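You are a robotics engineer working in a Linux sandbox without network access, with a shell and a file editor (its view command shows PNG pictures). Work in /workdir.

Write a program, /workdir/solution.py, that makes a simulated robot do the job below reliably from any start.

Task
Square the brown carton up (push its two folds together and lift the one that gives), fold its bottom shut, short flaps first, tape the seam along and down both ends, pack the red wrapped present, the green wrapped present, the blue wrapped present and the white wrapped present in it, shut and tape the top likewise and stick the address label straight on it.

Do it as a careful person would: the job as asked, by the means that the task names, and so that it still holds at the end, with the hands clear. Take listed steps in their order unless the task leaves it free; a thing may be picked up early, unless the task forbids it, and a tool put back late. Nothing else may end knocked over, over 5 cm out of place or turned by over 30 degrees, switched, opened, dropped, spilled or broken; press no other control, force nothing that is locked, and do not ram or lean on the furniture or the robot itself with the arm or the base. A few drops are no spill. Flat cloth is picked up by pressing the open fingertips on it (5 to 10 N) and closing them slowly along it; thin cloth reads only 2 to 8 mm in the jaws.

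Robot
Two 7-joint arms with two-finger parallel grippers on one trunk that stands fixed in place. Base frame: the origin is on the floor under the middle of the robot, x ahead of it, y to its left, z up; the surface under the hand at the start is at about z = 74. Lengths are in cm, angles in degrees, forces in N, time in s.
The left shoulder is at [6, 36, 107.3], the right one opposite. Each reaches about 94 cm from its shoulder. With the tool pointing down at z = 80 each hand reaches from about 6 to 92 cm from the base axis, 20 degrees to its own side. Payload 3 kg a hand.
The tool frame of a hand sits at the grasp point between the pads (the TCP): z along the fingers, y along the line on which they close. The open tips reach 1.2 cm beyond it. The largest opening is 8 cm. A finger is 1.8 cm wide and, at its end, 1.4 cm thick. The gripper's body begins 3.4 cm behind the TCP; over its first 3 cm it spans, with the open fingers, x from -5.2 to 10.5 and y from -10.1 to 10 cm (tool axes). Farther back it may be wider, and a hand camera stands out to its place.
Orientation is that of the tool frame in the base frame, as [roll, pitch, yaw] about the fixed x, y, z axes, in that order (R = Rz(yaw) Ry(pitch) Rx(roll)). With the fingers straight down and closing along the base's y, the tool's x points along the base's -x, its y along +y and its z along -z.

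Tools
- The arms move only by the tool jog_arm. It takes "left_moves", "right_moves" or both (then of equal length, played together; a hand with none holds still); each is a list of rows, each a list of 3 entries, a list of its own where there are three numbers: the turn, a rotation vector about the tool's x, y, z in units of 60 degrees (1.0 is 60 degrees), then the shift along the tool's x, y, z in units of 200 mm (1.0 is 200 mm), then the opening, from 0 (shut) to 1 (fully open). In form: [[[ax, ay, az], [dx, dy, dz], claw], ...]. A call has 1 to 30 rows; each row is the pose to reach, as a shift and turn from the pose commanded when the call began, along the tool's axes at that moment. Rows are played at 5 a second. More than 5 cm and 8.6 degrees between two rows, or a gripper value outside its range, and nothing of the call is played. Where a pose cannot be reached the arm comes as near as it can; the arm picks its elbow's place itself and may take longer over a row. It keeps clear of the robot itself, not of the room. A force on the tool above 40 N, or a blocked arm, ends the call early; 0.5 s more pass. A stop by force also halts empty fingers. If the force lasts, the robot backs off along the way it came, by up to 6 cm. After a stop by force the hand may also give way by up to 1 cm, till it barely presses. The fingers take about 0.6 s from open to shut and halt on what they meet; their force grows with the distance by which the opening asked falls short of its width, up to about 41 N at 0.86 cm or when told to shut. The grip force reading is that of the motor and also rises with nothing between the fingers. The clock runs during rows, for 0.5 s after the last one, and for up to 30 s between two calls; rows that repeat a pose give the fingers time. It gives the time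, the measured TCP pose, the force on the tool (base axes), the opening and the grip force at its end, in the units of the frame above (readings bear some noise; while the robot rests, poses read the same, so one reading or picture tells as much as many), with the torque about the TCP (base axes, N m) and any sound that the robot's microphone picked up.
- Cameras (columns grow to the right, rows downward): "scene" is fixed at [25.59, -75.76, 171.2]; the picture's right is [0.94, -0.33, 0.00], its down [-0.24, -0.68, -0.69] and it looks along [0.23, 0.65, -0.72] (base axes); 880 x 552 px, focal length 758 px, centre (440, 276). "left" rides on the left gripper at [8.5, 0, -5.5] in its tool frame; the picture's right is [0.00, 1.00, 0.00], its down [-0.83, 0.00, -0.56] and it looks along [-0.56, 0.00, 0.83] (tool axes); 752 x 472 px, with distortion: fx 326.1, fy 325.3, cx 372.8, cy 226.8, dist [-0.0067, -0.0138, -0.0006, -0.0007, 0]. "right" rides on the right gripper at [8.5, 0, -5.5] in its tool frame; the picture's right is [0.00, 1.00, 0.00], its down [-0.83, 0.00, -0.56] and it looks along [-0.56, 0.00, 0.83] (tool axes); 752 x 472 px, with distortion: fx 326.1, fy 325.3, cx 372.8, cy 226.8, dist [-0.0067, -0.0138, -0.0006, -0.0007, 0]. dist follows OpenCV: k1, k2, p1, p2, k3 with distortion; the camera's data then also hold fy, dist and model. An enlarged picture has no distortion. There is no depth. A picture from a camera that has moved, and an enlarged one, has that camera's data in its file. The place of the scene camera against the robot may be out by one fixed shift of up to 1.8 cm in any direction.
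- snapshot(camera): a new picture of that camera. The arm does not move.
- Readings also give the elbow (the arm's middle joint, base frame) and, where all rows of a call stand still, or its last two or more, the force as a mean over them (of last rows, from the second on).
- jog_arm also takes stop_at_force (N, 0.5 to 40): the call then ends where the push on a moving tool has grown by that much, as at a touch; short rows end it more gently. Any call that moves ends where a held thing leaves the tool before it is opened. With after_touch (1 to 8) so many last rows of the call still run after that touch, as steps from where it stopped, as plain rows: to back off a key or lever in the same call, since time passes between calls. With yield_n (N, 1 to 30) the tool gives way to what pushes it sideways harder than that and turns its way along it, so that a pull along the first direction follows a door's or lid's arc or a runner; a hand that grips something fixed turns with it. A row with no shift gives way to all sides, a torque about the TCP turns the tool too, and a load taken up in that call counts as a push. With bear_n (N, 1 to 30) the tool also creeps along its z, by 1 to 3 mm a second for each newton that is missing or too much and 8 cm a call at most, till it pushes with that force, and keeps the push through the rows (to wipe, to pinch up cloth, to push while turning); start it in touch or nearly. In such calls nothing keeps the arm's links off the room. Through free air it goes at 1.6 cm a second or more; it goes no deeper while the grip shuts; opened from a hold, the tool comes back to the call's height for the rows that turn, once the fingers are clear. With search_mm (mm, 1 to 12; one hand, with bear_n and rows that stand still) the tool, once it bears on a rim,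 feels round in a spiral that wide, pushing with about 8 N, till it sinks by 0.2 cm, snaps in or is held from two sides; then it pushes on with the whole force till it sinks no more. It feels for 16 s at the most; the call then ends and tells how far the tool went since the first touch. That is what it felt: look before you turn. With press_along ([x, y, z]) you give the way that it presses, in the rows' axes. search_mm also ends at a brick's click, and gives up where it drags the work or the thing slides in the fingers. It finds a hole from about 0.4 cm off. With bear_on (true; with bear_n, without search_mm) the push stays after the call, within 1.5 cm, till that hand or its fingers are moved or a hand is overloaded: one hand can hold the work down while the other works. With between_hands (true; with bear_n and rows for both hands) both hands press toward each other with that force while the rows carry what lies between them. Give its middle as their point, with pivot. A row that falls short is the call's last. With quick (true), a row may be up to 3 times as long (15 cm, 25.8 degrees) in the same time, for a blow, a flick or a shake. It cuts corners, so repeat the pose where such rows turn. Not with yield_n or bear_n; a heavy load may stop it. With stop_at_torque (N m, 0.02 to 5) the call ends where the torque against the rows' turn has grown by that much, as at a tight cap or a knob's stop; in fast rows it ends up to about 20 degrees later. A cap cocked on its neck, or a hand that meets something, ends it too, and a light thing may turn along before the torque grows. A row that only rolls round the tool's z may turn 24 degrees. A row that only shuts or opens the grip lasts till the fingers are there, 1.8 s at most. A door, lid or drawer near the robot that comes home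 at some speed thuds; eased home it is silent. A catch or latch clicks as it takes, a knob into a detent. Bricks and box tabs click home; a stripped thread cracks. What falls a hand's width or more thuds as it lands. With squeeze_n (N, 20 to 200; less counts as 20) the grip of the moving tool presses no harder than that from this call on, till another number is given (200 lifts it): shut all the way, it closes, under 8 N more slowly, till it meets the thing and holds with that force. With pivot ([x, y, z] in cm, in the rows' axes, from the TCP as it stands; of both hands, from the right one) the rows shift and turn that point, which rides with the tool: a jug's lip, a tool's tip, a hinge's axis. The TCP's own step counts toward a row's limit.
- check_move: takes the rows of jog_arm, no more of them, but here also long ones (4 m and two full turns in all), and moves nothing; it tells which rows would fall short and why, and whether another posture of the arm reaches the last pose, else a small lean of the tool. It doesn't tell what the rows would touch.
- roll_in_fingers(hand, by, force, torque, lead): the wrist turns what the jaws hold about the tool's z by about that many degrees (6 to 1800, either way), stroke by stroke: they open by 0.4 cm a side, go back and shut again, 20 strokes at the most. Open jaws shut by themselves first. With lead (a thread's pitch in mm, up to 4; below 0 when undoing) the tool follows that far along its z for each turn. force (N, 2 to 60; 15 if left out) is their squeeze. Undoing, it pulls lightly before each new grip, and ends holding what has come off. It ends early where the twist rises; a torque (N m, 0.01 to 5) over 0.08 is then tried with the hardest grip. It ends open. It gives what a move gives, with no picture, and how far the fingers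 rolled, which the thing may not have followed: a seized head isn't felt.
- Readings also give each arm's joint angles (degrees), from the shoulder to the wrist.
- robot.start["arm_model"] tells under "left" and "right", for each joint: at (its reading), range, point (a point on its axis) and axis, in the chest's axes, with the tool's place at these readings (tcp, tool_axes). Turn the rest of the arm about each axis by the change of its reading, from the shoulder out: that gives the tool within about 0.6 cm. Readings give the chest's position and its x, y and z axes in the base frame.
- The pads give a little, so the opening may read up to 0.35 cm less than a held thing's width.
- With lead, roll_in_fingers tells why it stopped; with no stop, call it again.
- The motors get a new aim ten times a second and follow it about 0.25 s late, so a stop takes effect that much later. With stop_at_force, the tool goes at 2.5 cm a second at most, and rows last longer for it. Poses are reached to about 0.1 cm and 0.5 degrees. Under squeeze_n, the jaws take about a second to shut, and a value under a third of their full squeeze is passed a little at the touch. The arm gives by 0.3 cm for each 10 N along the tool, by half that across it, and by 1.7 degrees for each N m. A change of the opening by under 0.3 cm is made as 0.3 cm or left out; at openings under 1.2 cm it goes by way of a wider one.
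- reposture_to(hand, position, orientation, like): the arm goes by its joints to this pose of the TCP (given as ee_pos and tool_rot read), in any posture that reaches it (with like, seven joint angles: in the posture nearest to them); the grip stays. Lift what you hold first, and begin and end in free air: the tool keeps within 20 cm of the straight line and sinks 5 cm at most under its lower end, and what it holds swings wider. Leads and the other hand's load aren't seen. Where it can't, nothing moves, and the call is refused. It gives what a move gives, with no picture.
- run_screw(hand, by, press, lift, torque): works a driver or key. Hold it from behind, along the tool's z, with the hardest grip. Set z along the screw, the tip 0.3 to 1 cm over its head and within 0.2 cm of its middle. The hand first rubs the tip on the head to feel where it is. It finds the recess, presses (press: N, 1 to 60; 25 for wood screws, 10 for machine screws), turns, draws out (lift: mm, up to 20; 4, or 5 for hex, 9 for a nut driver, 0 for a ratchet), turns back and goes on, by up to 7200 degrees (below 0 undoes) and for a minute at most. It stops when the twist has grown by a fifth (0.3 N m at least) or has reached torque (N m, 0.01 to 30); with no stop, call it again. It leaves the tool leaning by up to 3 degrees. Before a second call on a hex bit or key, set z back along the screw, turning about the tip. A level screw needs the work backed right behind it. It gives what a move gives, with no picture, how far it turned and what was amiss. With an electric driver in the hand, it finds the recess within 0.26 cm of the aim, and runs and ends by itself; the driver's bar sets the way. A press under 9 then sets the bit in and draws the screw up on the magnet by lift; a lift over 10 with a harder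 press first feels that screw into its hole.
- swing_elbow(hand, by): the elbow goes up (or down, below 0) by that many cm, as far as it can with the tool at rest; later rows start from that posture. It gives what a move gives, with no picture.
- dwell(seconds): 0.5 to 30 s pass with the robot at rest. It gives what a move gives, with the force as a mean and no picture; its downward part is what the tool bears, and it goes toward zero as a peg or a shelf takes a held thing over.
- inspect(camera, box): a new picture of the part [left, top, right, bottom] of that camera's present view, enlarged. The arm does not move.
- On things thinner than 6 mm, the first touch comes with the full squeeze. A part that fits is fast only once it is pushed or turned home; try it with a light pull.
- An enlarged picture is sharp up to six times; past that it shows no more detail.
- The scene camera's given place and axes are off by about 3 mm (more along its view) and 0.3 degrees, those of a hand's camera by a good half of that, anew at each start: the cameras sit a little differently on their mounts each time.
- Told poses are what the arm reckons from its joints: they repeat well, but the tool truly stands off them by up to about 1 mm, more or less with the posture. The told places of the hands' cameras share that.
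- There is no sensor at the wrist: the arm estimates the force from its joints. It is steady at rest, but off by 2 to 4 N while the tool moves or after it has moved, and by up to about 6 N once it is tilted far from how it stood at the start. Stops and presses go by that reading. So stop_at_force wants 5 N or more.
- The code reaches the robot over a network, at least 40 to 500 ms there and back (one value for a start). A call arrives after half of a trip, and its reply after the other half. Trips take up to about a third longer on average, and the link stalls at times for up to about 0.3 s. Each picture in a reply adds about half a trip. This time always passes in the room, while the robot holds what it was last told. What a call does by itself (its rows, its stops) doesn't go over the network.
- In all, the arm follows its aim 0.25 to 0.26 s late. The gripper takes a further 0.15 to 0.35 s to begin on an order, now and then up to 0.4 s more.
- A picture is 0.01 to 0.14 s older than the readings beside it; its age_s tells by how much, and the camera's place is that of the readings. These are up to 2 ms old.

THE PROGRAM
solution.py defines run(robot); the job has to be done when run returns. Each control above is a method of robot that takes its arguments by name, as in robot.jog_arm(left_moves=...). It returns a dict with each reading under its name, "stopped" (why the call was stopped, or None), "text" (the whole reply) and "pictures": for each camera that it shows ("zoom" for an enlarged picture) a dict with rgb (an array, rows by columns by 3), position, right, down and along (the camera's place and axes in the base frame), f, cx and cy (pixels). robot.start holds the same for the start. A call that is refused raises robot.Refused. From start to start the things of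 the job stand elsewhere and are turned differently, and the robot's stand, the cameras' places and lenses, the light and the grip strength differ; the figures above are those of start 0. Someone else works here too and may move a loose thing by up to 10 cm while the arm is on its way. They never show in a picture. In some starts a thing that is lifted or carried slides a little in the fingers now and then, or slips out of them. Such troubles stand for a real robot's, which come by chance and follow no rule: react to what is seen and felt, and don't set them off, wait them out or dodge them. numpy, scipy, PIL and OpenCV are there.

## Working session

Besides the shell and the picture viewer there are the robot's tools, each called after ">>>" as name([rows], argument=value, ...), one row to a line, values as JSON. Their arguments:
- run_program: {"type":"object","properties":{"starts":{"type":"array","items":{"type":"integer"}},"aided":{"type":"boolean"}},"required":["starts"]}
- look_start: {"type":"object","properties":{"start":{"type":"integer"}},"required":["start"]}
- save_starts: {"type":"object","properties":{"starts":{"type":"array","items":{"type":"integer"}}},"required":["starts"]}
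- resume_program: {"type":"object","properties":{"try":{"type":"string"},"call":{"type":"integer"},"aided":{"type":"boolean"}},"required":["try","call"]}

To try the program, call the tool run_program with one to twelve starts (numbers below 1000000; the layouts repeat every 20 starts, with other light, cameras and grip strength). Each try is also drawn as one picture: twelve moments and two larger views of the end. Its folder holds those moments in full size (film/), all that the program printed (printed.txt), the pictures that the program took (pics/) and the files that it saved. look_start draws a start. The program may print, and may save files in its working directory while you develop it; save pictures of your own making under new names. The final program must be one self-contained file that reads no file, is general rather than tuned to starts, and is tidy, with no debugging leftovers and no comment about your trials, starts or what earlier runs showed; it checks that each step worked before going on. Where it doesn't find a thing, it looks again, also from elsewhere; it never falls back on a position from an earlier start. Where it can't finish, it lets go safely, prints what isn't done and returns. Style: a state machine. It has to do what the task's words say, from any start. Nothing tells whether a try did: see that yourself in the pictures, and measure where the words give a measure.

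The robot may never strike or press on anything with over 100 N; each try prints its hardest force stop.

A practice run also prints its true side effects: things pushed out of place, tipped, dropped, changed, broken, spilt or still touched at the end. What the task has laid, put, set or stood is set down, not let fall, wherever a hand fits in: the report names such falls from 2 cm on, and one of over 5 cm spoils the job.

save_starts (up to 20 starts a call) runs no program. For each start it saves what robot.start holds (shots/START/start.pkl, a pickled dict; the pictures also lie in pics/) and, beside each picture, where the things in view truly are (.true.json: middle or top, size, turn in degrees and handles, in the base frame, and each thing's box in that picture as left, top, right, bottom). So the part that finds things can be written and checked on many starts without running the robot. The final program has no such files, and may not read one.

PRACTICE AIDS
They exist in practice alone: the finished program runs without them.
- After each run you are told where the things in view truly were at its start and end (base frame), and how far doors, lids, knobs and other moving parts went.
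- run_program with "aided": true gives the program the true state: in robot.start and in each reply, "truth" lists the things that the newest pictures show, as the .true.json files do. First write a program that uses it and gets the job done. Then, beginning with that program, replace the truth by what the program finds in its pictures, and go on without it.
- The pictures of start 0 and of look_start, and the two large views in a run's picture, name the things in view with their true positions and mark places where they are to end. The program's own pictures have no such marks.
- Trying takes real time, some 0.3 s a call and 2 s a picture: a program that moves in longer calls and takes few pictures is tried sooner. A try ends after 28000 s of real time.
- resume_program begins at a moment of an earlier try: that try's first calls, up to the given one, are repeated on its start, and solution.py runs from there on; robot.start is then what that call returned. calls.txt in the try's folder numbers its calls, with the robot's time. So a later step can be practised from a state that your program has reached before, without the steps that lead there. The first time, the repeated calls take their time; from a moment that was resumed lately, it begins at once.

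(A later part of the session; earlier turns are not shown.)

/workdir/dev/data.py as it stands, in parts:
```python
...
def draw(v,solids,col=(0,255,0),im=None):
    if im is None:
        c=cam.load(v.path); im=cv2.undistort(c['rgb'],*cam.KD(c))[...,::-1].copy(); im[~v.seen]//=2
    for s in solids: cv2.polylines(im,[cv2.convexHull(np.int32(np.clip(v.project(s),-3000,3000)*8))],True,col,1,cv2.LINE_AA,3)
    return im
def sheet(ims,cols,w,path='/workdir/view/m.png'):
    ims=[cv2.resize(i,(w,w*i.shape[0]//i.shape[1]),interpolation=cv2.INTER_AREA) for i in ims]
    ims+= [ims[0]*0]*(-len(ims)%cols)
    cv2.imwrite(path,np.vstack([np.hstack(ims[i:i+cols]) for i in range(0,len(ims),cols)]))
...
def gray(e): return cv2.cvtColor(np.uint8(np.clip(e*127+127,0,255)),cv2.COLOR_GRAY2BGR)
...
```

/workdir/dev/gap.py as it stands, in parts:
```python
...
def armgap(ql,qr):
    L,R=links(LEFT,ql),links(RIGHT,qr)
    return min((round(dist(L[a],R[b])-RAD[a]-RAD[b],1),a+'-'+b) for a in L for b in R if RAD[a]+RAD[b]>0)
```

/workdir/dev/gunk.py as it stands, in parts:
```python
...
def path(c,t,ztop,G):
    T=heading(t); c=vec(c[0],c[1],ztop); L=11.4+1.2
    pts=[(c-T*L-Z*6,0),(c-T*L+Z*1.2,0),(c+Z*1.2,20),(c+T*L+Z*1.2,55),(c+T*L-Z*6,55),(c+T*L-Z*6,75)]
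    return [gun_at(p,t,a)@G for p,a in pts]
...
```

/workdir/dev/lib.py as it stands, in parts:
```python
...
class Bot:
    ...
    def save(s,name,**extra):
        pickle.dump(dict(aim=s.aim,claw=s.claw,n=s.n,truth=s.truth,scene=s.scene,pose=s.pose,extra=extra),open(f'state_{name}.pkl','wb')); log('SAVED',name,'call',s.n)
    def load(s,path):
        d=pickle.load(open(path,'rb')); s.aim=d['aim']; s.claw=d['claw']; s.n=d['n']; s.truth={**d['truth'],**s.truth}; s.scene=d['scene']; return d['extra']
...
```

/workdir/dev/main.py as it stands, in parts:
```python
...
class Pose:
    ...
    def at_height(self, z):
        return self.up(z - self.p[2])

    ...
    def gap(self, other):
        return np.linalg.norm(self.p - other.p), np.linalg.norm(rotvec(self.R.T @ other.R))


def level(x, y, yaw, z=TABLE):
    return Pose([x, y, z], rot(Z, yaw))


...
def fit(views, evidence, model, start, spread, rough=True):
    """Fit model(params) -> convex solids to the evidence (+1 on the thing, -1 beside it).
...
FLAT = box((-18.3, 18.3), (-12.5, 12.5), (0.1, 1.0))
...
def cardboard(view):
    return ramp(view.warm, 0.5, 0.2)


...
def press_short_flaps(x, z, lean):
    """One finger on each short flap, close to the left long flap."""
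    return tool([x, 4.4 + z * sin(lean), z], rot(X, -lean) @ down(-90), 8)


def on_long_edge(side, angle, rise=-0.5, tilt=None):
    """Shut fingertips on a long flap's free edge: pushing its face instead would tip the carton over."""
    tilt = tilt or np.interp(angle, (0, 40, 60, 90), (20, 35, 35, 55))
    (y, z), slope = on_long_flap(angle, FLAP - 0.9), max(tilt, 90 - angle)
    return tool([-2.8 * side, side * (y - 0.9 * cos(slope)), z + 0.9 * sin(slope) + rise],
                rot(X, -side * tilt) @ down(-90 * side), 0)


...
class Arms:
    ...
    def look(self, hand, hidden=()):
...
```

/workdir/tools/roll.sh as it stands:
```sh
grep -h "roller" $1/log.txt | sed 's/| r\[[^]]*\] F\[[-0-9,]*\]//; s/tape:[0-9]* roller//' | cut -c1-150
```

```bash
cd /workdir; for s in 101 102 103 106; do echo "== $s"; bash tools/roll.sh runs/059_start$s | head -26 | grep -v "==" | sed 's/ q\[[^]]*\]//; s/roll_on_[a-z]*:[0-9]* //' | cut -c1-110; done
```

```text
== 101
#129 t274  [0.09,-22.47,8.02]FK[-1,1,-6]M[-0.02,0.33,-0.19]  o2.21 g33
#130 t275  [0.02,-22.76,-3.49]FK[1,2,-4]M[-0.11,0.54,0.04]  o2.21 g33
#131 t279  [-0.08,-10.68,-3.51]FK[1,1,-5]M[-0.06,0.52,0.07]  o2.21 g33
#132 t285  [13.15,-0.02,-5.95]FK[3,2,-6]M[0.17,0.36,0.2]  o2.21 g33
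#133 t288  [11.42,0.01,-0.48]FK[7,1,-6]M[-0.14,-0.69,-0.08]  o2.3 g34 heard:rip, rip
#134 t290  [12.44,0.08,-0.8]FK[2,2,-5]M[-0.04,0.18,-0.02]  o2.21 g32
#135 t292  [9.83,0.15,2.24]FK[1,2,-6]M[-0.11,0.26,0.1]  o2.21 g33
#136 t293  [9.87,0.08,1.45]FK[0,1,0]M[-0.22,0.42,0.02]  o2.21 g33 heard:rip
#137 t294  [9.86,0.08,1.44]FK[1,1,4]M[-0.27,0.47,0.04]  o2.21 g33
#138 t296  [7.89,0.13,1.46]FK[3,2,5]M[-0.19,0.39,0.21]  o2.21 g33 heard:rip
#139 t298  [3.86,0.1,1.45]FK[1,3,1]M[-0.02,0.54,-0.03]  o2.21 g33 heard:rip, rip
#142 t306  [0.9,0.04,1.43]FK[1,2,3]M[0.03,0.52,0.05]  o2.21 g33 heard:rip
#143 t308  [-2.1,0.07,1.43]FK[2,2,2]M[0.05,0.3,0.16]  o2.21 g34 heard:rip
#144 t311  [-5.92,0.06,1.39]FK[1,2,2]M[-0.12,0.1,-0.07]  o2.21 g33 heard:rip
#145 t314  [-8.92,0.07,1.35]FK[2,2,3]M[-0.01,0.01,0.36]  o2.21 g33 heard:rip
#148 t324  [-13.62,0.01,-0.65]FK[1,2,-5]M[-0.16,0.64,0.07]  o2.21 g33
#149 t328  [-11.02,-0.04,-2.39]FK[1,1,5]M[-0.23,-0.93,0.1]  o2.58 g33
#150 t333  [-10.67,0.08,-1.45]FK[-1,1,3]M[-0.13,-0.92,-0.02]  o2.46 g33
#151 t334  [-12.24,0.01,-4.71]FK[0,2,7]M[-0.19,-1.45,0.19]  o2.94 g33
#154 t343  put_gun_back:1322 let_go:1499 roller[6.15,-35.11,23.33]FK[-1,1,-4]M[-0.25,0.36,-0.04]  o2.21 g33 he
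#155 t346  put_gun_back:1323 let_go:1499 roller[6.3,-35.08,-2.89]FK[-1,2,-2]M[-0.26,0.1,-0.08]  o2.21 g33
#156 t350  put_gun_back:1324 let_go:1499 roller[6.25,-35.1,-13.48]FK[1,1,-2]M[-0.23,0.53,-0.02]  o2.21 g33
#157 t352  put_gun_back:1325 let_go:1499 roller[6.34,-34.96,-14.55]FK[0,0,-3]M[-0.07,0.2,-0.1]  o2.21 g34 stop
#158 t353  put_gun_back:1326 let_go:1499 roller[6.39,-34.98,-14.95]FK[-1,2,0]M[-0.25,0.05,-0.04]  o6.0 g0
#159 t356  let_go:1500 roller[6.88,-34.99,-11.04]FK[-1,2,-1]M[-0.15,-0.22,-0.12]  o6.0 g0
#160 t360  let_go:1500 roller[7.28,-35.04,11.41]FK[-1,2,-2]M[-0.21,-0.17,0.02]  o6.0 g0
== 102
#84 t188  [0.07,-22.79,8.05]FK[1,-3,-4]M[-0.29,0.31,0.44]  o2.21 g23
#85 t190  [-0.01,-22.69,-3.47]FK[3,-2,-4]M[0.0,0.0,0.29]  o2.21 g23
#86 t194  [0.0,-10.76,-3.41]FK[2,-4,-4]M[-0.44,0.19,0.44]  o2.21 g23
#87 t199  [13.17,0.14,-5.89]FK[3,-2,-4]M[-0.06,0.17,0.53]  o2.21 g23
#88 t203  [9.46,-0.04,0.19]FK[7,-3,-5]M[-0.16,-0.49,0.28]  o2.53 g22 heard:rip, rip
#89 t204  [12.55,0.04,-0.7]FK[4,-3,-5]M[-0.1,0.02,0.59]  o2.21 g23
#90 t207  [10.03,-0.01,2.33]FK[3,-3,-5]M[-0.12,0.22,0.53]  o2.21 g23
#91 t208  [10.05,0.08,1.68]FK[3,-3,2]M[0.08,0.22,0.39]  o2.21 g23 heard:rip
#92 t209  [10.06,0.08,1.66]FK[3,-3,4]M[0.06,0.23,0.41]  o2.21 g23
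#93 t210  [8.08,0.14,1.67]FK[4,-2,3]M[-0.15,0.14,0.4]  o2.21 g23 heard:rip
#94 t212  [4.12,0.17,1.68]FK[4,-3,5]M[0.06,0.24,0.43]  o2.21 g23 heard:rip
#97 t220  [1.11,0.06,1.64]FK[3,-2,5]M[-0.14,0.11,0.31]  o2.21 g22 heard:rip
#98 t223  [-1.91,0.17,1.63]FK[2,-4,4]M[-0.1,0.08,0.29]  o2.21 g23 heard:rip
#99 t226  [-5.6,0.18,1.59]FK[4,-2,4]M[0.16,-0.22,0.42]  o2.21 g23 heard:rip, rip
#100 t228  [-8.73,0.15,1.52]FK[3,-4,4]M[-0.06,-0.25,0.18]  o2.21 g23 heard:rip
#103 t238  [-13.42,-0.04,-0.72]FK[3,-3,-5]M[0.06,0.48,0.56]  o2.21 g23 heard:rip
#104 t242  [-10.32,-0.03,-1.2]FK[3,-3,2]M[-0.17,-0.76,0.45]  o2.43 g23
#105 t248  [-9.92,0.02,-0.06]FK[3,-4,2]M[-0.26,-0.61,0.24]  o2.3 g24
#106 t250  [-12.1,0.02,-4.82]FK[2,-3,1]M[0.08,-0.99,0.28]  o2.98 g23 heard:rip
#107 t252  [-11.59,0.05,-4.86]FK[1,-3,4]M[-0.18,-1.02,0.34]  o3.26 g23 heard:rip
#108 t255  [-15.18,0.05,8.21]FK[2,-3,-4]M[-0.3,0.36,0.19]  o2.46 g23 heard:rip
#109 t257  tape:1317 | l[65.8,3.4,103.4] F[0,0,-1] o4.86 g0 roller[-12.0,-18.02,8.21]FK[3,-3,-4]M[-0.25,0.24,0
== 103
#86 t192  [0.08,-22.71,7.95]FK[-1,-1,-9]M[0.19,-0.24,0.32]  o2.2 g38
#87 t194  [0.04,-22.65,-3.56]FK[-2,-3,-7]M[0.2,-0.28,0.35]  o2.2 g38
#88 t198  [0.06,-10.73,-3.51]FK[-2,-2,-9]M[0.38,-0.37,0.29]  o2.2 g38
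#89 t203  [13.28,-0.01,-6.0]FK[1,-1,-8]M[0.45,-0.12,0.37]  o2.2 g38
#90 t206  [11.8,-0.08,-0.56]FK[7,1,-9]M[0.4,-1.65,0.33]  o2.25 g38 heard:rip, rip
#91 t208  [12.51,-0.06,-0.78]FK[0,-2,-9]M[0.36,-0.53,0.26]  o2.21 g38
#92 t210  [10.09,-0.05,2.22]FK[2,-1,-8]M[0.4,-0.29,0.61]  o2.2 g38
#93 t211  [10.02,-0.01,1.61]FK[1,1,-1]M[0.35,-0.09,0.4]  o2.2 g39 heard:rip
#94 t212  [10.02,-0.0,1.61]FK[1,1,0]M[0.32,-0.07,0.41]  o2.2 g39
#95 t214  [8.02,0.11,1.6]FK[1,-1,1]M[0.3,0.02,0.32]  o2.2 g39 heard:rip
#96 t216  [4.08,0.09,1.62]FK[2,1,2]M[0.55,-0.26,0.38]  o2.2 g38 heard:rip
#99 t224  [1.02,0.16,1.59]FK[0,1,1]M[0.59,-0.35,0.31]  o2.2 g38 heard:rip
#100 t226  [-1.87,0.15,1.6]FK[1,0,3]M[0.63,-0.41,0.51]  o2.2 g38 heard:rip
#101 t229  [-5.85,0.09,1.56]FK[1,0,-3]M[0.81,-0.6,0.43]  o2.2 g38 heard:rip, rip
#102 t232  [-8.67,0.12,1.53]FK[1,1,2]M[0.34,-0.82,0.35]  o2.2 g38 heard:rip
#105 t242  [-13.53,-0.06,-0.71]FK[-1,-1,-8]M[0.21,-0.0,0.29]  o2.2 g38 heard:rip
#106 t246  [-11.7,0.48,-2.59]FK[-17,-2,5]M[0.43,-1.36,0.13]  o2.52 g38
#107 t251  [-10.97,0.05,-2.56]FK[-1,-1,-8]M[0.21,-0.01,0.34]  o2.23 g38 heard:rip
#108 t253  [-12.67,0.01,-5.57]FK[0,1,-9]M[0.44,0.11,0.47]  o2.23 g38
#109 t255  [-12.33,0.03,-5.45]FK[1,1,-9]M[0.24,0.02,0.56]  o2.23 g37
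#110 t256  [-12.39,0.09,-5.53]FK[0,1,-7]M[-0.02,-0.1,0.39]  o2.23 g38
#111 t257  [-12.32,0.03,-5.46]FK[1,0,-9]M[0.21,-0.21,0.39]  o2.23 g38
#112 t258  [-12.33,-0.05,-5.47]FK[0,0,-9]M[0.36,-0.12,0.39]  o2.23 g38
#113 t259  [-12.34,0.12,-5.45]FK[0,0,-9]M[0.38,-0.08,0.45]  o2.23 g38
#114 t260  [-12.32,0.06,-5.47]FK[-1,-1,-9]M[0.25,-0.03,0.49]  o2.23 g38
#115 t262  [-12.68,0.19,-5.35]FK[-6,0,-3]M[0.25,0.27,0.41]  o2.23 g38
== 106
#93 t196  [0.15,-22.55,7.84]FK[3,-4,-6]M[-0.11,0.01,0.53]  o2.19 g41
#94 t197  [0.0,-22.67,0.74]FK[2,-3,-3]M[0.03,0.05,0.38]  o0.0 g32 stopped in row 4 (right hand): the held thin
#97 t205  put_gun_back:1322 let_go:1499 roller[5.28,-34.57,23.34]FK[2,-1,-1]M[0.06,0.07,0.01]  o0.0 g32
#98 t208  put_gun_back:1323 let_go:1499 roller[5.18,-34.68,-3.03]FK[0,-1,0]M[-0.03,-0.04,-0.17]  o0.0 g32
#99 t211  put_gun_back:1324 let_go:1499 roller[5.27,-34.66,-13.57]FK[0,0,0]M[-0.06,0.05,0.05]  o0.0 g33
#100 t213  put_gun_back:1325 let_go:1499 roller[5.31,-34.7,-15.54]FK[0,-1,0]M[-0.01,-0.12,-0.03]  o0.0 g32
#101 t214  put_gun_back:1326 let_go:1499 roller[5.26,-34.74,-15.59]FK[1,0,-1]M[-0.06,0.04,-0.05]  o6.04 g0
#102 t217  let_go:1500 roller[5.79,-34.68,-11.6]FK[1,-1,-2]M[0.12,0.02,-0.05]  o6.04 g0
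#103 t220  let_go:1500 roller[5.84,-34.65,11.4]FK[0,-1,-1]M[-0.03,0.04,-0.09]  o6.04 g0
```

```bash
cd /workdir; grep -h "pack" runs/059_start102/log.txt | head -8 | cut -c1-250;  grep -h "pack" runs/059_start101/log.txt | head -16 | cut -c1-170; grep -h "square" runs/059_start104/log.txt | cut -c1-210; grep -h "square:113" runs/059_start106/log.txt | cut -c1-210; ls runs/059_start104/film runs/059_start104/pics | head -40
```

```text
== >pack #137 t322 
#138 t325  pack:1401 | r[55.8,-33.1,110.0] F[1,-1,0] o8.0 g0 q[22,-10,-18,125,-4,64,-59]
#139 t328  reach_for:1387 pack:1402 | l[42.1,20.6,90.6] F[1,-1,0] o8.0 g0 q[11,-6,16,152,-18,43,-46]
#140 snapshot left reach_for:1388 pack:1402
#141 t330  pack:1403 | l[42.0,20.7,80.6] F[1,-1,0] o5.98 g0 q[10,12,13,150,-35,29,-32]
#142 t332  pack:1404 | l[42.0,20.6,79.6] F[1,0,1] o5.98 g0 q[11,14,12,150,-37,28,-30] stopped in row 4 (left hand): the force on the tool changed by as much as was asked; the commanded pose now lies on the row's line
== TROUBLE #142 pack the hand met the red present too early
== >pack #147 t339 
== >pack #230 t532 
#231 t535  pack:1401 | r[46.5,-45.9,110.0] F[-1,3,0] o8.0 g0 q[10,-26,-21,139,-10,66,-71]
#232 t538  reach_for:1387 pack:1402 | l[43.6,18.6,90.5] F[-1,1,-1] o8.0 g0 q[26,1,0,143,-4,51,-8]
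#233 snapshot left reach_for:1388 pack:1402
#234 t541  pack:1403 | l[43.8,18.7,80.5] F[-2,1,-4] o6.0 g0 q[29,16,-4,143,-4,36,-8]
#235 t543  pack:1404 | l[43.8,18.8,77.6] F[-2,0,-2] o6.0 g0 q[29,21,-4,142,-4,32,-8]
#236 t544  pack:1405 | l[43.8,18.8,77.6] F[-1,0,-2] o4.42 g20 q[29,21,-4,142,-4,32,-8]
#237 t546  pack:1408 | l[43.8,18.8,80.5] F[-1,0,-5] o4.42 g20 q[29,16,-4,143,-4,36,-8]
#238 t550  pack:1409 | l[51.8,-13.8,99.0] F[-1,0,-3] o4.42 g20 q[44,37,7,75,-8,83,-13]
#239 t551  pack:1410 | l[51.9,-13.8,90.0] F[-1,0,-3] o4.42 g20 q[44,42,7,79,-9,73,-12]
#240 t556  pack:1411 | l[51.9,-13.7,78.1] F[-2,1,-3] o4.42 g20 q[44,53,6,79,-10,63,-11]
#241 t558  pack:1413 | l[51.9,-13.7,78.1] F[-1,0,-2] o5.61 g0 q[44,53,6,79,-10,63,-11]
#242 t562  pack:1415 | l[51.4,-12.7,78.9] F[-1,-1,-4] o2.0 g0 q[44,51,6,80,-11,65,-10]
#243 t564  pack:1418 | l[51.3,-12.6,99.0] F[-1,1,-3] o2.0 g0 q[43,36,8,77,-9,84,-12]
== >pack #246 t567 
#247 t570  pack:1401 | r[46.5,-45.9,110.0] F[-2,3,0] o8.0 g0 q[9,-26,-20,139,-10,66,-71]
== >square #21 t40 
#22 t45  square:1125 | l[48.4,3.7,90.0] F[1,-1,2] o4.0 g0 q[17,13,20,130,-7,37,-39] | r[54.4,-36.7,90.0] F[-2,0,1] o3.97 g0 q[3,6,-4,140,1,34,-100]
#23 snapshot left follow_flat:1095 square:1126
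#24 snapshot right follow_flat:1095 square:1126
#25 t48  square:1129 | l[49.0,3.8,78.0] F[0,2,0] o4.0 g0 q[22,30,14,128,-17,24,-33] | r[54.9,-36.6,78.0] F[0,1,1] o3.97 g0 q[2,24,-2,138,3,18,-101]
#26 t50  square:1130 | l[49.0,3.8,75.4] F[1,-2,2] o4.0 g0 q[23,34,12,127,-18,21,-32] | r[54.9,-36.6,75.4] F[0,2,1] o3.97 g0 q[3,28,-3,137,5,15,-102]
#27 t52  square:1132 | l[49.2,2.6,75.4] F[-3,16,6] o4.03 g1 q[24,35,12,124,-18,23,-31] | r[54.7,-35.6,75.5] F[2,-16,0] o3.97 g0 q[4,28,-3,137,4,15,-100]
#28 t57  square:1133 | l[49.9,-1.3,88.3] F[-2,17,11] o4.0 g0 q[22,22,19,121,-11,40,-34]
== #28 ['square:1133'] l[-2,17,11]
#29 t63  square:1134 | l[50.4,-5.8,92.3] F[0,2,2] o4.0 g0 q[-5,24,48,130,23,11,-66] | r[53.7,-28.5,87.8] F[1,-3,-3] o3.97 g0 q[-19,13,20,136,41,44,-130]
#30 t66  square:1135 | l[50.6,-6.4,92.8] F[1,0,4] o4.0 g0 q[-19,34,63,131,27,3,-77] | r[53.2,-24.7,89.3] F[1,-2,-2] o3.97 g0 q[-20,13,23,135,50,51,-135] stopped in row 11 (left hand): the force on the tool pass
== #30 ['square:1135'] stopped in row 11 (left hand): the force on the tool passed its limit at 40 N (the readings are from after the stop); the commande
== TROUBLE #30 square stopped in row 11 (left hand): the force on the tool passed its limit at 40 N (the readings are from after the stop)
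#26 t46  square:1130 | l[48.5,7.4,75.4] F[0,1,0] o4.01 g0 q[20,31,11,132,-19,18,-39] | r[51.2,-33.3,75.4] F[2,1,-1] o4.0 g0 q[20,27,-12,142,25,12,-109]
#27 t48  square:1132 | l[48.7,6.5,75.4] F[-3,18,5] o4.03 g0 q[21,32,11,130,-19,20,-38] | r[51.1,-32.2,75.4] F[3,-20,-2] o4.0 g0 q[22,27,-12,142,24,12,-107]
== #27 ['square:1132'] r[3,-20,-2]
#28 t53  square:1133 | l[49.0,2.4,88.4] F[-2,20,11] o4.03 g0 q[18,17,20,128,-10,37,-41]
== #28 ['square:1133'] l[-2,20,11] r[2,-22,-3]
#29 t59  square:1134 | l[49.1,-2.2,92.4] F[-1,1,0] o4.01 g0 q[-9,18,50,134,38,16,-84] | r[50.7,-25.0,87.8] F[1,-3,-3] o4.0 g0 q[6,8,1,142,53,41,-131]
#30 t61  square:1135 | l[49.3,-2.8,92.8] F[-2,12,2] o4.01 g0 q[-22,26,65,134,52,11,-102] | r[50.5,-21.1,89.3] F[4,-14,-5] o4.0 g0 q[6,8,3,141,63,48,-136]
#31 t66  square:1136 | l[48.8,3.0,87.5] F[-1,3,2] o4.01 g0 q[1,18,35,137,20,17,-71] | r[51.1,-30.6,82.7] F[1,-5,1] o4.0 g0 q[9,14,-4,142,45,31,-129]
#32 t69  square:1137 | l[48.3,10.9,91.4] F[-1,0,-2] o4.01 g0 q[-11,4,40,144,34,26,-87] | r[51.2,-33.5,92.5] F[1,-1,-2] o4.0 g0 q[7,-1,-9,143,30,43,-118]
runs/059_start104/film:
00_0s.png
01_17s.png
02_22s.png
03_35s.png
04_45s.png
05_52s.png
06_63s.png
07_69s.png
08_81s.png
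09_94s.png
10_100s.png
11_107s.png

runs/059_start104/pics:
000_left.json
000_left.png
000_right.json
000_right.png
000_scene.json
000_scene.png
002_left.json
002_left.png
003_right.json
003_right.png
006_left.json
006_left.png
007_right.json
007_right.png
014_left.json
014_left.png
015_right.json
015_right.png
018_left.json
018_left.png
019_right.json
019_right.png
026_left.json
026_left.png
027_right.json
```

View /workdir/runs/059_start104/film.png

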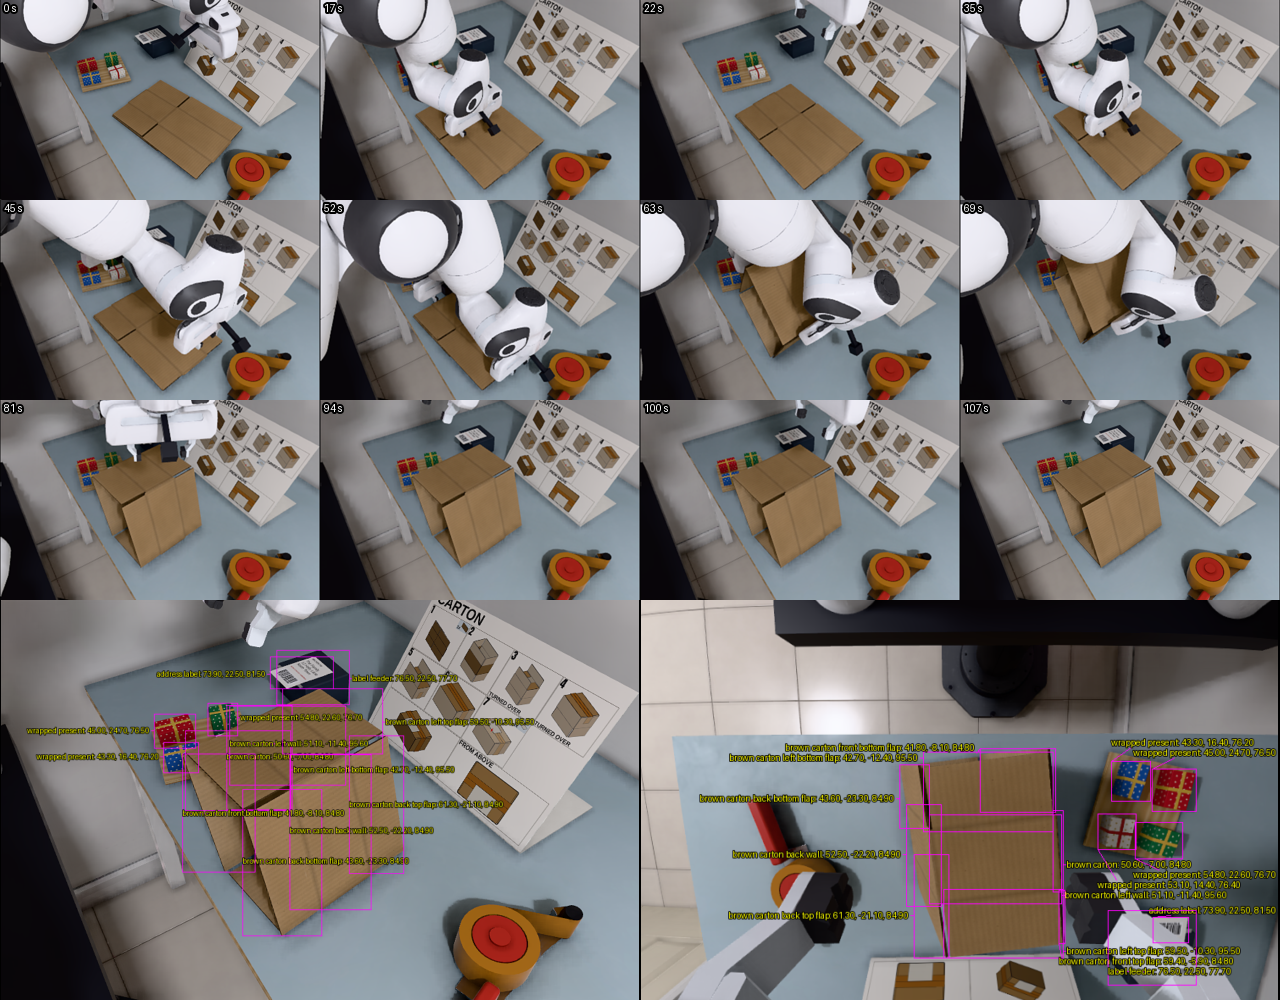

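```bash
cd /workdir; sed -n '/>pack #137/,$p' runs/059_start102/log.txt | grep -v "snapshot\|views_across\|carton \[" | cut -c1-135 | head -30; ls runs/059_start102/pics | tail -24 | grep png; python3 - <<'EOF'
import pickle,glob
for n in (140,150,152,162):
    for f in glob.glob(f'/workdir/runs/059_start102/look_{n}.pkl'):
        import sys; sys.path.insert(0,'/workdir/dev')
        d=pickle.load(open(f,'rb')); print(n,[(k,t['centre'],t['yaw']) for k,t in d['truth'].items() if 'present' in k])
d=pickle.load(open(glob.glob('/workdir/runs/059_start106/look_112.pkl')[0],'rb')); print(d['truth']['red tape gun'])
d=pickle.load(open(glob.glob('/workdir/runs/059_start106/look_86.pkl')[0],'rb')); print(d['truth']['red tape gun'])
EOF
```

```text
== >pack #137 t322 
#138 t325  pack:1401 | r[55.8,-33.1,110.0] F[1,-1,0] o8.0 g0 q[22,-10,-18,125,-4,64,-59]
#139 t328  reach_for:1387 pack:1402 | l[42.1,20.6,90.6] F[1,-1,0] o8.0 g0 q[11,-6,16,152,-18,43,-46]
#141 t330  pack:1403 | l[42.0,20.7,80.6] F[1,-1,0] o5.98 g0 q[10,12,13,150,-35,29,-32]
#142 t332  pack:1404 | l[42.0,20.6,79.6] F[1,0,1] o5.98 g0 q[11,14,12,150,-37,28,-30] stopped in row 4 (left hand): the force on the to
== TROUBLE #142 pack the hand met the red present too early
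#143 t334  let_go:1500 | l[42.0,19.7,83.4] F[3,0,0] o5.98 g0 q[10,7,16,151,-28,33,-36]
#144 t337  let_go:1500 | l[42.0,19.6,95.9] F[2,-1,-1] o5.98 g0 q[12,-12,17,149,-12,52,-51]
== >look_again #144 t337 
== >pack #147 t339 
#148 t343  pack:1401 | r[55.8,-33.1,110.0] F[0,-1,0] o8.0 g0 q[20,-10,-16,125,-3,64,-59]
#149 t346  reach_for:1387 pack:1402 | l[41.9,20.5,90.7] F[1,0,2] o7.97 g0 q[11,-6,16,152,-17,43,-47]
#151 t348  reach_for:1387 pack:1402 | l[44.9,20.0,90.6] F[0,-2,2] o7.97 g0 q[10,-1,16,147,-18,44,-46]
#153 t350  pack:1403 | l[44.8,19.9,80.6] F[1,-2,0] o5.97 g0 q[11,15,12,145,-33,32,-33]
#154 t352  pack:1404 | l[44.9,19.9,79.0] F[2,-2,0] o5.95 g0 q[12,18,11,144,-36,30,-31] stopped in row 5 (left hand): the force on the t
== TROUBLE #154 pack the hand met the red present too early
#155 t354  let_go:1500 | l[44.9,18.9,82.8] F[2,-2,1] o5.97 g0 q[11,12,14,145,-29,34,-36]
#156 t357  let_go:1500 | l[44.8,19.0,96.0] F[1,-1,0] o5.97 g0 q[11,-8,16,144,-13,52,-50]
== >look_again #156 t357 
== >pack #159 t359 
#160 t362  pack:1401 | r[55.7,-33.1,110.0] F[0,-2,0] o8.0 g0 q[18,-10,-14,125,-3,64,-59]
#161 t365  reach_for:1387 pack:1402 | l[44.8,20.0,90.6] F[1,-1,0] o7.97 g0 q[10,-1,16,147,-18,44,-46]
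#163 t367  pack:1403 | l[44.9,19.9,80.6] F[1,-1,0] o5.95 g0 q[11,15,12,145,-33,31,-34]
#164 t369  pack:1404 | l[44.9,19.9,79.0] F[2,0,1] o5.95 g0 q[12,18,11,144,-36,30,-32] stopped in row 5 (left hand): the force on the to
== TROUBLE #164 pack the hand met the red present too early
#165 t371  let_go:1500 | l[45.0,18.9,82.8] F[2,-1,-2] o5.95 g0 q[11,12,14,145,-29,34,-36]
#166 t374  let_go:1500 | l[44.9,18.9,95.9] F[2,-1,-1] o5.95 g0 q[11,-7,17,144,-13,52,-50]
== >look_again #166 t374 
== END #166 t374 real790 elbow37/59 margin(13, 'rJ4#103') done3
160_left.png
161_right.png
168_left.png
169_right.png
173_left.png
179_left.png
180_right.png
183_left.png
186_left.png
192_left.png
193_right.png
197_left.png
140 [('wrapped present7.0', [42.3, 19.2, 76.5], 93.0), ('wrapped present5.0', [42.3, 29.2, 76.7], 86.0), ('wrapped present6.6', [50.7, 19.1, 76.2], 88.0), ('wrapped present5.6', [50.7, 29.1, 76.4], 95.0), ('present board', [46.5, 24.1, 74.4], 90.0)]
150 [('wrapped present7.0', [45.2, 18.6, 76.5], 93.0), ('wrapped present5.0', [42.3, 29.2, 76.7], 86.0), ('wrapped present6.6', [50.7, 19.1, 76.2], 88.0), ('wrapped present5.6', [50.7, 29.1, 76.4], 95.0), ('present board', [46.5, 24.1, 74.4], 90.0)]
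152 [('wrapped present7.0', [45.2, 18.6, 76.5], 93.0), ('wrapped present5.0', [42.3, 29.2, 76.7], 86.0), ('wrapped present6.6', [50.7, 19.1, 76.2], 88.0), ('wrapped present5.6', [50.7, 29.1, 76.4], 95.0), ('present board', [46.5, 24.1, 74.4], 90.0)]
162 [('wrapped present7.0', [45.2, 18.6, 76.5], 93.0), ('wrapped present5.0', [42.3, 29.2, 76.7], 86.0), ('wrapped present6.6', [50.7, 19.1, 76.2], 88.0), ('wrapped present5.6', [50.7, 29.1, 76.4], 95.0), ('present board', [46.5, 24.1, 74.4], 90.0)]Traceback (most recent call last):
  File "<stdin>", line 6, in <module>
KeyError: 'red tape gun'
```

```bash
cd /workdir; ls runs/059_start106/film runs/059_start100/film | tr '\n' ' '; python3 - <<'EOF'
import pickle,glob
for s in (106,100):
  for f in sorted(glob.glob(f'/workdir/runs/059_start{s}/look_*.pkl'),key=lambda f:int(f.split('_')[-1][:-4])):
    import sys; sys.path.insert(0,'/workdir/dev')
    d=pickle.load(open(f,'rb')); n=int(f.split('_')[-1][:-4])
    if n>80 and 'red tape gun' in d['truth']: print(s,n,{k:v for k,v in d['truth']['red tape gun'].items() if k not in('box','name')})
EOF
python3 - <<'EOF'
from PIL import Image
a=Image.open('/workdir/runs/059_start106/film.png').crop((0,600,1280,1000)); b=Image.open('/workdir/runs/059_start100/film.png').crop((0,600,1280,1000))
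m=Image.new('RGB',(1280,800)); m.paste(a,(0,0)); m.paste(b,(0,400)); m.save('/workdir/view/m.png')
EOF
```

```text
runs/059_start100/film: 00_0s.png 01_27s.png 02_44s.png 03_56s.png 04_72s.png 05_91s.png 06_110s.png 07_133s.png 08_162s.png 09_182s.png 10_218s.png 11_255s.png  runs/059_start106/film: 00_0s.png 01_22s.png 02_38s.png 03_59s.png 04_77s.png 05_100s.png 06_112s.png 07_134s.png 08_161s.png 09_196s.png 10_220s.png 11_259s.png 106 86 {'centre': [57.2, -46.2, 76.9], 'size': [30.7, 12.5, 5.8], 'yaw': 25.0, 'tilt': 0, 'foot_top_z': [74.0, 79.8], 'handles': [[49.5, -51.7, 76.9]]}
106 114 {'centre': [73.1, -29.9, 76.9], 'size': [30.7, 12.5, 5.8], 'yaw': 180.0, 'tilt': 0, 'foot_top_z': [74.0, 79.8], 'handles': [[82.4, -28.2, 76.9]]}
100 96 {'centre': [58.5, -38.0, 76.9], 'size': [30.7, 12.5, 5.8], 'yaw': 10.0, 'tilt': 0, 'foot_top_z': [74.0, 79.8], 'handles': [[49.6, -41.3, 76.9]]}
```

View /workdir/view/m.png

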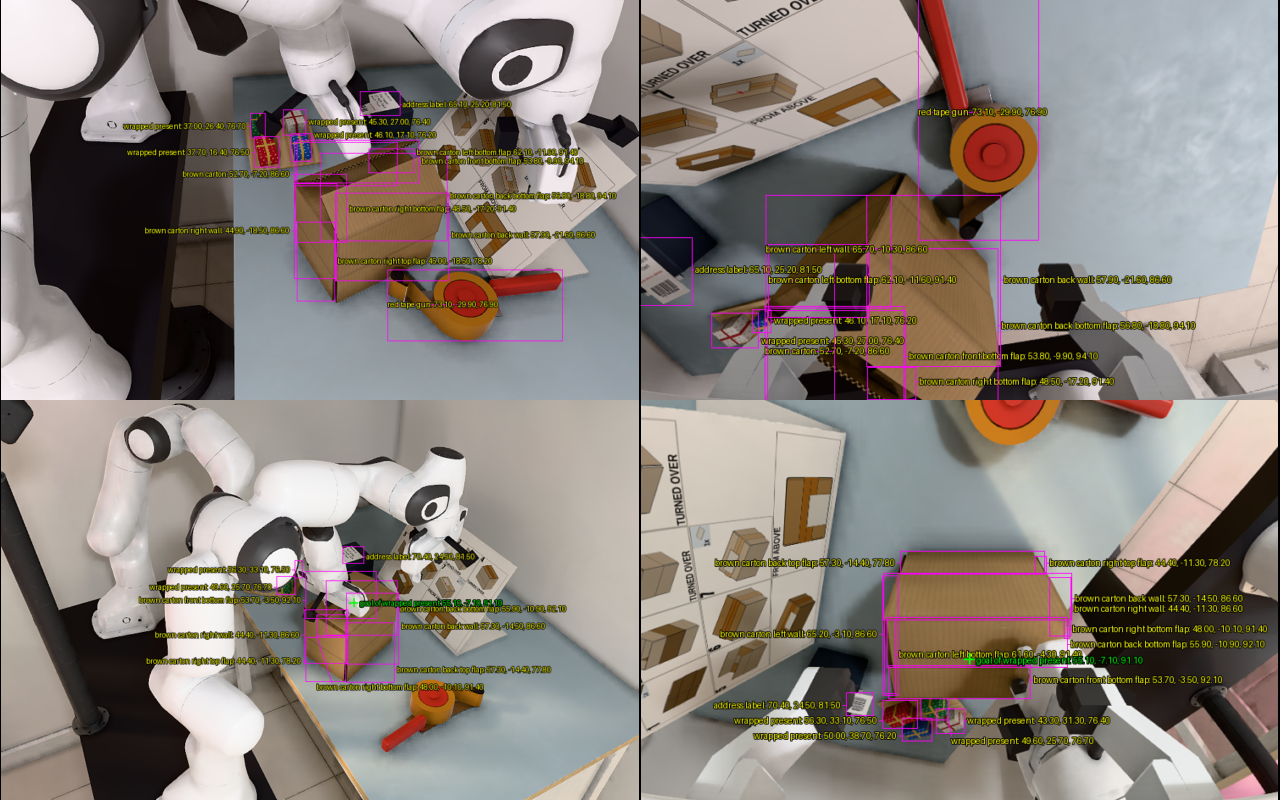

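```bash
cd /workdir; cat dev/data.py; cat dev/gap.py | head -50; grep -n "^#32[1-9] \|^#33[0-3] " runs/059_start101/log.txt | cut -c1-260; cat src/p2*.py | sed -n 1,165p | grep -n "def \|\"\"\"" 
```

```text
import glob, json, re, numpy as np, cam
def things(path):
    try: T=json.load(open(path.replace('.png','.true.json')))['things']
    except FileNotFoundError: return {}
    return {t['name']+(str(t['size'][0]) if t['name']=='wrapped present' else ''):t for t in T}
def survey():
    out=[]
    for d in sorted(glob.glob('/workdir/runs/04[123]_*')):
        n=int(d.split('start')[1])
        if n==21: continue
        ps=sorted(glob.glob(d+'/pics/*.png')); T={}
        for p in ps+glob.glob(f'/workdir/shots/{n%20}/pics/*.png'): T={**things(p),**T}
        out.append((n,[p for p in ps if not p.split('/')[-1].startswith('000')],T))
    return sorted(out,key=lambda o:o[0]%20)
GUN={20:(58.5,-38.0,10),41:(55.8,-45.9,26),22:(60.8,-35.4,10),23:(69.9,-32.0,-6),25:(60.9,-42.9,13),26:(57.2,-46.2,25),28:(47.6,-45.4,9),30:(63.5,-43.0,10),31:(55.4,-42.8,5),33:(54.6,-33.0,29),34:(59.6,-40.8,-9),35:(50.7,-34.9,6),37:(42.6,-40.3,12),38:(53.5,-38.0,10)}
import main as M, cv2
def grow(s,m): c=s.mean(0); return s+m*np.sign(s-c)
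CAMP=M.Pose([8.5,0,-5.5],np.column_stack([[0,1,0],[-0.8268,0,-0.5625],[-0.5625,0,0.8268]]))
def view(path,opening=8):
    c=cam.load(path); T=M.Pose(c['position'],np.column_stack([c['right'],c['down'],c['along']]))@CAMP.inv()
    v=M.View(c,[T@grow(s,0.25) for s in M.hand_solids(opening)[:3]]); v.tool=T; v.path=path; return v
def draw(v,solids,col=(0,255,0),im=None):
    if im is None:
        c=cam.load(v.path); im=cv2.undistort(c['rgb'],*cam.KD(c))[...,::-1].copy(); im[~v.seen]//=2
    for s in solids: cv2.polylines(im,[cv2.convexHull(np.int32(np.clip(v.project(s),-3000,3000)*8))],True,col,1,cv2.LINE_AA,3)
    return im
def sheet(ims,cols,w,path='/workdir/view/m.png'):
    ims=[cv2.resize(i,(w,w*i.shape[0]//i.shape[1]),interpolation=cv2.INTER_AREA) for i in ims]
    ims+= [ims[0]*0]*(-len(ims)%cols)
    cv2.imwrite(path,np.vstack([np.hstack(ims[i:i+cols]) for i in range(0,len(ims),cols)]))
Q=[]
def spy():
    s0,f0=M.spot,M.fit
    def s(*a,**k): r=s0(*a,**k); Q.append('s%.2f'%r[1]); return r
    def f(*a,**k): r=f0(*a,**k); Q.append('m%.2f'%r[1]); return r
    c0=M.climb
    def c(*a,**k): r=c0(*a,**k); Q.append('c%.2f'%r[1]) if abs(r[1])<3 else 0; return r
    M.spot,M.fit,M.climb=s,f,c
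def q(): r='['+' '.join(Q)+']'; Q.clear(); return r
def views(ps):
    V=[view(p) for p in ps]; tc=[V[0].table_colour(),V[1].table_colour()]
    for i,v in enumerate(V): v.balance(tc[i%2])
    return V
def gray(e): return cv2.cvtColor(np.uint8(np.clip(e*127+127,0,255)),cv2.COLOR_GRAY2BGR)
import pickle, os
def look(run,n):
    """The View of snapshot call n of that run, as the program had it."""
    d=pickle.load(open(f'{run}/look_{n}.pkl','rb')); h=d['hand']
    for p in sorted(glob.glob(f'{run}/pics/*_{h}.json')):
        if np.abs(np.array(json.load(open(p))['position'])-d['position']).max()<0.02 and int(os.path.basename(p)[:3])>=min(n,d.get('pic',n))*(not d.get('resumed')): break
    else: return None
    o='left' if h=='right' else 'right'; p=p[:-4]+'png'
    v=M.View(cam.load(p),M.hand_at(d['pose'][h])[:3]+M.hand_at(d['pose'][o])+d['hidden']); v.balance(d['colour']); v.path=p; v.truth=d['truth']; return v
def fits(pattern):
    for f in sorted(glob.glob('/workdir/runs/'+pattern+'/fit_*.pkl'),key=lambda f:(os.path.dirname(f),int(f.split('_')[-1][:-4]))):
        d=pickle.load(open(f,'rb')); d['run']=os.path.dirname(f); d['tag']=f.split('/')[-2].replace('start','')+'#'+f.split('_')[-1][:-4]; yield d
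def true_flaps(d):
    """true (long +1,-1, short +1,-1) upper flap angles in the fitted frame, and the true centre there"""
    T=d['truth']; K=d['got'].frame; end='bottom' if T['brown carton front bottom flap']['centre'][2]>T['brown carton front wall' if 'brown carton front wall' in T else 'brown carton']['centre'][2] else 'top'
    w={n:K.inv()@M.vec(*T['brown carton'+('' if n=='front' else f' {n} wall')]['centre']) for n in('front','back','left','right')}
    a=lambda n:T.get(f'brown carton {n} {end} flap',{}).get('now',np.nan)
    return [a(n) for n in sorted(('front','back'),key=lambda n:-w[n][1])]+[a(n) for n in sorted(('left','right'),key=lambda n:-w[n][0])],(w['front']+w['back'])/2
from main import *
from scipy.optimize import nnls
NAMES='f1 f2 body box cam wrist'.split()
def dist(A,B):
    D=(A[:,None]-B[None]).reshape(-1,3)
    w,_=nnls(np.vstack([D.T,1e3*np.ones(len(D))]),vec(0,0,0,1e3),maxiter=3000); return np.linalg.norm(w@D/w.sum())
def gap(L,R,limit=6):
    best=(limit,'')
    for a,A in zip(NAMES,hand_at(L)):
        for b,B in zip(NAMES,hand_at(R)):
            ca,cb=A.mean(0),B.mean(0); u=unit(cb-ca)
            if (B@u).min()-(A@u).max()>best[0]: continue
            d=dist(A[::2] if a=='wrist' else A,B[::2] if b=='wrist' else B)
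            if d<best[0]: best=(round(d,1),a+'-'+b)
    return best
import pickle
AM=pickle.load(open('/workdir/shots/0/start.pkl','rb'))['arm_model']
def joints_at(h,q):
    m=AM[h]; R=np.eye(3); p=np.zeros(3); P=[];A=[]
    for i in range(7):
        a=unit(m['axis'][i]); c=np.array(m['point'][i]); P.append(R@c+p+vec(0,0,107.28)); A.append(R@a)
        Q=rot(a,q[i]-m['at'][i]); p=p+R@(c-Q@c); R=R@Q
    return np.array(P),np.array(A),Pose(R@np.array(m['tcp'])+p+vec(0,0,107.28),R@np.array(m['tool_axes']).T,4)
def links(h,q):
    P,A,T=joints_at(h,q); z=T.R[:,2]
    return dict(upper=np.array([P[1],P[3]]),fore=np.array([P[3],P[5]-20*A[4]*np.sign(A[4]@(P[5]-P[3])),P[5]]),j6=np.array([P[5]-4*A[5],P[5]+4*A[5],T.p-21*z]),j7=np.array([T.p-26*z,T.p-14*z]),cam=hand_at(T)[4],body=hand_at(T)[2])
RAD=dict(upper=6.5,fore=6,j6=5,j7=4.5,cam=0,body=0)
def armgap(ql,qr):
    L,R=links(LEFT,ql),links(RIGHT,qr)
    return min((round(dist(L[a],R[b])-RAD[a]-RAD[b],1),a+'-'+b) for a in L for b in R if RAD[a]+RAD[b]>0)
394:#321 t729  views_across:1044 measure:1052 | l[42.9,-5.3,111.8] F[1,1,-3] o8.0 g0 q[25,-1,23,112,0,68,-17] | r[43.0,-29.0,112.0] F[0,2,0] o8.0 g0 q[14,-33,-3,143,-2,69,-53]
395:#322 snapshot left views_across:1046 measure:1052
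396:#323 snapshot right views_across:1046 measure:1052
398:#324 t733  fold_long_flaps:1215 | l[46.5,-13.4,96.9] F[-1,2,-3] o8.0 g0 q[30,23,23,105,-11,54,-7] | r[55.2,-24.4,96.9] F[-1,1,-1] o0.0 g26 q[26,4,-18,129,25,56,-123] left hand out of reach, approached as far as the arm can:row 8 (row 8: the arm would meet 
402:#325 t736  views_across:1044 measure:1052 | l[43.5,-5.9,112.0] F[-1,0,-2] o8.0 g0 q[24,1,24,110,0,69,-17] | r[43.4,-29.4,112.0] F[0,2,1] o8.0 g0 q[15,-32,-5,142,-3,70,-53]
403:#326 snapshot left views_across:1046 measure:1052
404:#327 snapshot right views_across:1046 measure:1052
407:#328 t740  fold_long_flaps:1215 | l[46.8,-13.7,96.3] F[-1,0,0] o8.0 g0 q[30,24,23,104,-11,54,-7] | r[55.1,-24.6,96.9] F[-1,1,0] o0.0 g26 q[27,4,-19,129,25,56,-124]
408:#329 t741  fold_long_flaps:1218 | l[46.7,-13.8,91.3] F[0,0,-2] o8.0 g0 q[31,29,22,105,-14,49,-6]
409:#330 t744  fold_long_flaps:1219 | l[46.7,-13.7,84.4] F[-1,2,3] o8.0 g0 q[31,33,20,112,-17,29,-4]
410:#331 t745  fold_long_flaps:1220 | r[55.0,-24.6,93.5] F[-1,1,1] o0.0 g26 q[26,8,-18,131,28,52,-126]
411:#332 t747  fold_long_flaps:1221 | r[55.1,-24.8,93.0] F[-3,-3,16] o0.0 g26 q[26,8,-18,131,28,51,-127]
413:#333 t750  fold_long_flaps:1223 | r[52.9,-19.9,90.8] F[0,1,4] o0.0 g25 q[24,12,-15,130,44,58,-137]
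9:def ramp(value, zero, width):
14:    """An undistorted picture as log-colour features; `warm` and `green` are 0 on the table."""
16:    def __init__(self, picture, blockers=()):
30:    def hide(self, solids, margin=0.25):
33:    def table_colour(self):
34:        """The table is the coolest large area in front of the robot."""
39:    def balance(self, table_colour):
43:    def project(self, points):
47:    def cover(self, solids, shrink=1):
48:        """Mask of the pixels that these convex solids fill."""
56:    def pixels_per_cm(self, point):
59:    def outline(self, solids):
60:        """Samples of the silhouette: two vertex numbers, the share between them, the outward normal."""
78:    def outline_pixels(self, samples, solids):
84:def sample(image, uv):
91:def plan_view(views, evidence, z):
92:    """The views' mean evidence on the level plane at height z, 0 where none sees it."""
102:def spot(plan, patches, yaws):
103:    """Best (x, y, yaw) and score for a pattern of (weight, polygon) patches on a plan view."""
118:def fit(views, evidence, model, start, spread, rough=True):
119:    """Fit model(params) -> convex solids to the evidence (+1 on the thing, -1 beside it).
122:    """
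129:        def overlap(p):
155:def edge_offsets(image, uv, normals, reach):
156:    """How far along each normal the evidence drops, and whether it does so within reach."""
```

```bash
cd /workdir; cat > /tmp/a.py <<'EOF'
import sys; sys.path.insert(0,'/workdir/dev')
from data import *
from main import *
from gap import *
r='/workdir/runs/059_start101'
V=[look(r,23),look(r,24)]; flat=level(43.7,-12.7,-82.1)
print(fit(V,cardboard,lambda p:[level(*p)@FLAT],(43.7,-12.7,-82.1),(3,3,8)))
for v in V: print(fit([v],cardboard,lambda p:[level(*p)@FLAT],(43.7,-12.7,-82.1),(3,3,8)))
sheet([draw(v,[flat@FLAT]) for v in V]+[gray(cardboard(v)*v.seen) for v in V],2,500)
print(armgap([30,23,23,105,-11,54,-7],[26,4,-18,129,25,56,-123]))
F=level(0,0,0,0)
for ang in (-7,0): print(ang,gap(press_short_flaps(0,11,0),on_long_edge(-1,ang,4)),gap(press_short_flaps(0,6,0),on_long_edge(-1,ang,4)))
L=press_short_flaps(0,11,0); R=on_long_edge(-1,-4,4)
print(L.p,R.p,[gap(L.at_height(12),R.at_height(z)) for z in (12,13,14)])
EOF
python3 /tmp/a.py; sed -n 118,165p src/p2*.py
```

```text
(array([ 44.23719142, -12.42635806, -82.01365154]), np.float64(0.5442622950819672))
(array([ 44.15463969, -12.28841486, -82.31026424]), np.float64(0.6129032258064516))
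(array([ 43.78423131, -12.54400252, -81.93359158]), np.float64(0.48344370860927155))
(np.float64(3.1), 'j6-j6')
-7 (np.float64(4.6), 'box-box') (np.float64(5.6), 'wrist-box')
0 (np.float64(3.7), 'box-box') (np.float64(4.7), 'wrist-box')
[ 0.   4.4 12.2] [ 2.8        -8.83311054 12.94541023] [(np.float64(4.2), 'box-box'), (np.float64(4.2), 'box-box'), (np.float64(4.2), 'box-box')]
def fit(views, evidence, model, start, spread, rough=True):
    """Fit model(params) -> convex solids to the evidence (+1 on the thing, -1 beside it).

    Returns the parameters and the share of the silhouette that lies on an edge of the evidence.
    """
    start, spread = np.array(start, float), np.array(spread, float)
    maps = [np.float32(evidence(view) * view.seen) for view in views]
    params, free = start.copy(), np.flatnonzero(spread)
    if rough:
        small = [cv2.resize(m, (m.shape[1] // 2, m.shape[0] // 2), interpolation=cv2.INTER_AREA) for m in maps]

        def overlap(p):
            solids = model(p)
            area = sum(m[view.cover(solids, 2)].sum() for view, m in zip(views, small))
            return area - 5 * np.sum(((p - start)[free] / spread[free]) ** 2)
        params, _ = climb(overlap, start, spread)
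    for reach in (8, 6, 4, 4):
        solids = model(params)
        nudged = [model(params + 0.01 * np.diag(spread)[i]) for i in free]
        slopes, offsets, total = [], [], 0
        for view, image in zip(views, maps):
            samples = view.outline(solids)
            uv, normals = view.outline_pixels(samples, solids), samples[:, 3:]
            offset, found = edge_offsets(image, uv, normals, reach)
            moves = [((view.outline_pixels(samples, other) - uv) * normals).sum(1) / 0.01 for other in nudged]
            slopes.append(np.transpose(moves)[found])
            offsets.append(offset[found])
            total += len(samples)
        slopes, offsets = np.concatenate(slopes), np.concatenate(offsets)
        step, pull = np.zeros(len(free)), (start - params)[free] / spread[free]
        for width in (reach, reach / 2, reach / 3):
            weights = 0.1 / (1 + ((offsets - slopes @ step) / width) ** 2) ** 2
            step = np.linalg.solve(slopes.T * weights @ slopes + np.eye(len(free)), slopes.T * weights @ offsets + pull)
        params[free] += step * spread[free]
    return params, np.sum(abs(offsets - slopes @ step) < 3.5) / max(total, 20)


def edge_offsets(image, uv, normals, reach):
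    """How far along each normal the evidence drops, and whether it does so within reach."""
    along = np.arange(-reach - 3, reach + 3.1, 0.5)
    profile = sample(image, uv[:, None] + along[:, None] * normals[:, None])
    sums = np.cumsum(np.c_[np.zeros(len(uv)), profile], 1)
    middles = np.arange(6, len(along) - 6)
    drop = (sums[:, middles] - sums[:, middles - 6] - sums[:, middles + 7] + sums[:, middles + 1]) / 6
    best = np.argmax(drop - 0.02 * abs(along[middles]), 1)
    near = np.clip(drop - 0.7 * drop[np.arange(len(uv)), best][:, None], 0, None)
    near *= abs(middles - middles[best][:, None]) <= 3
    return near @ along[middles] / np.maximum(near.sum(1), 1e-6), drop.max(1, initial=0) > 0.9
```

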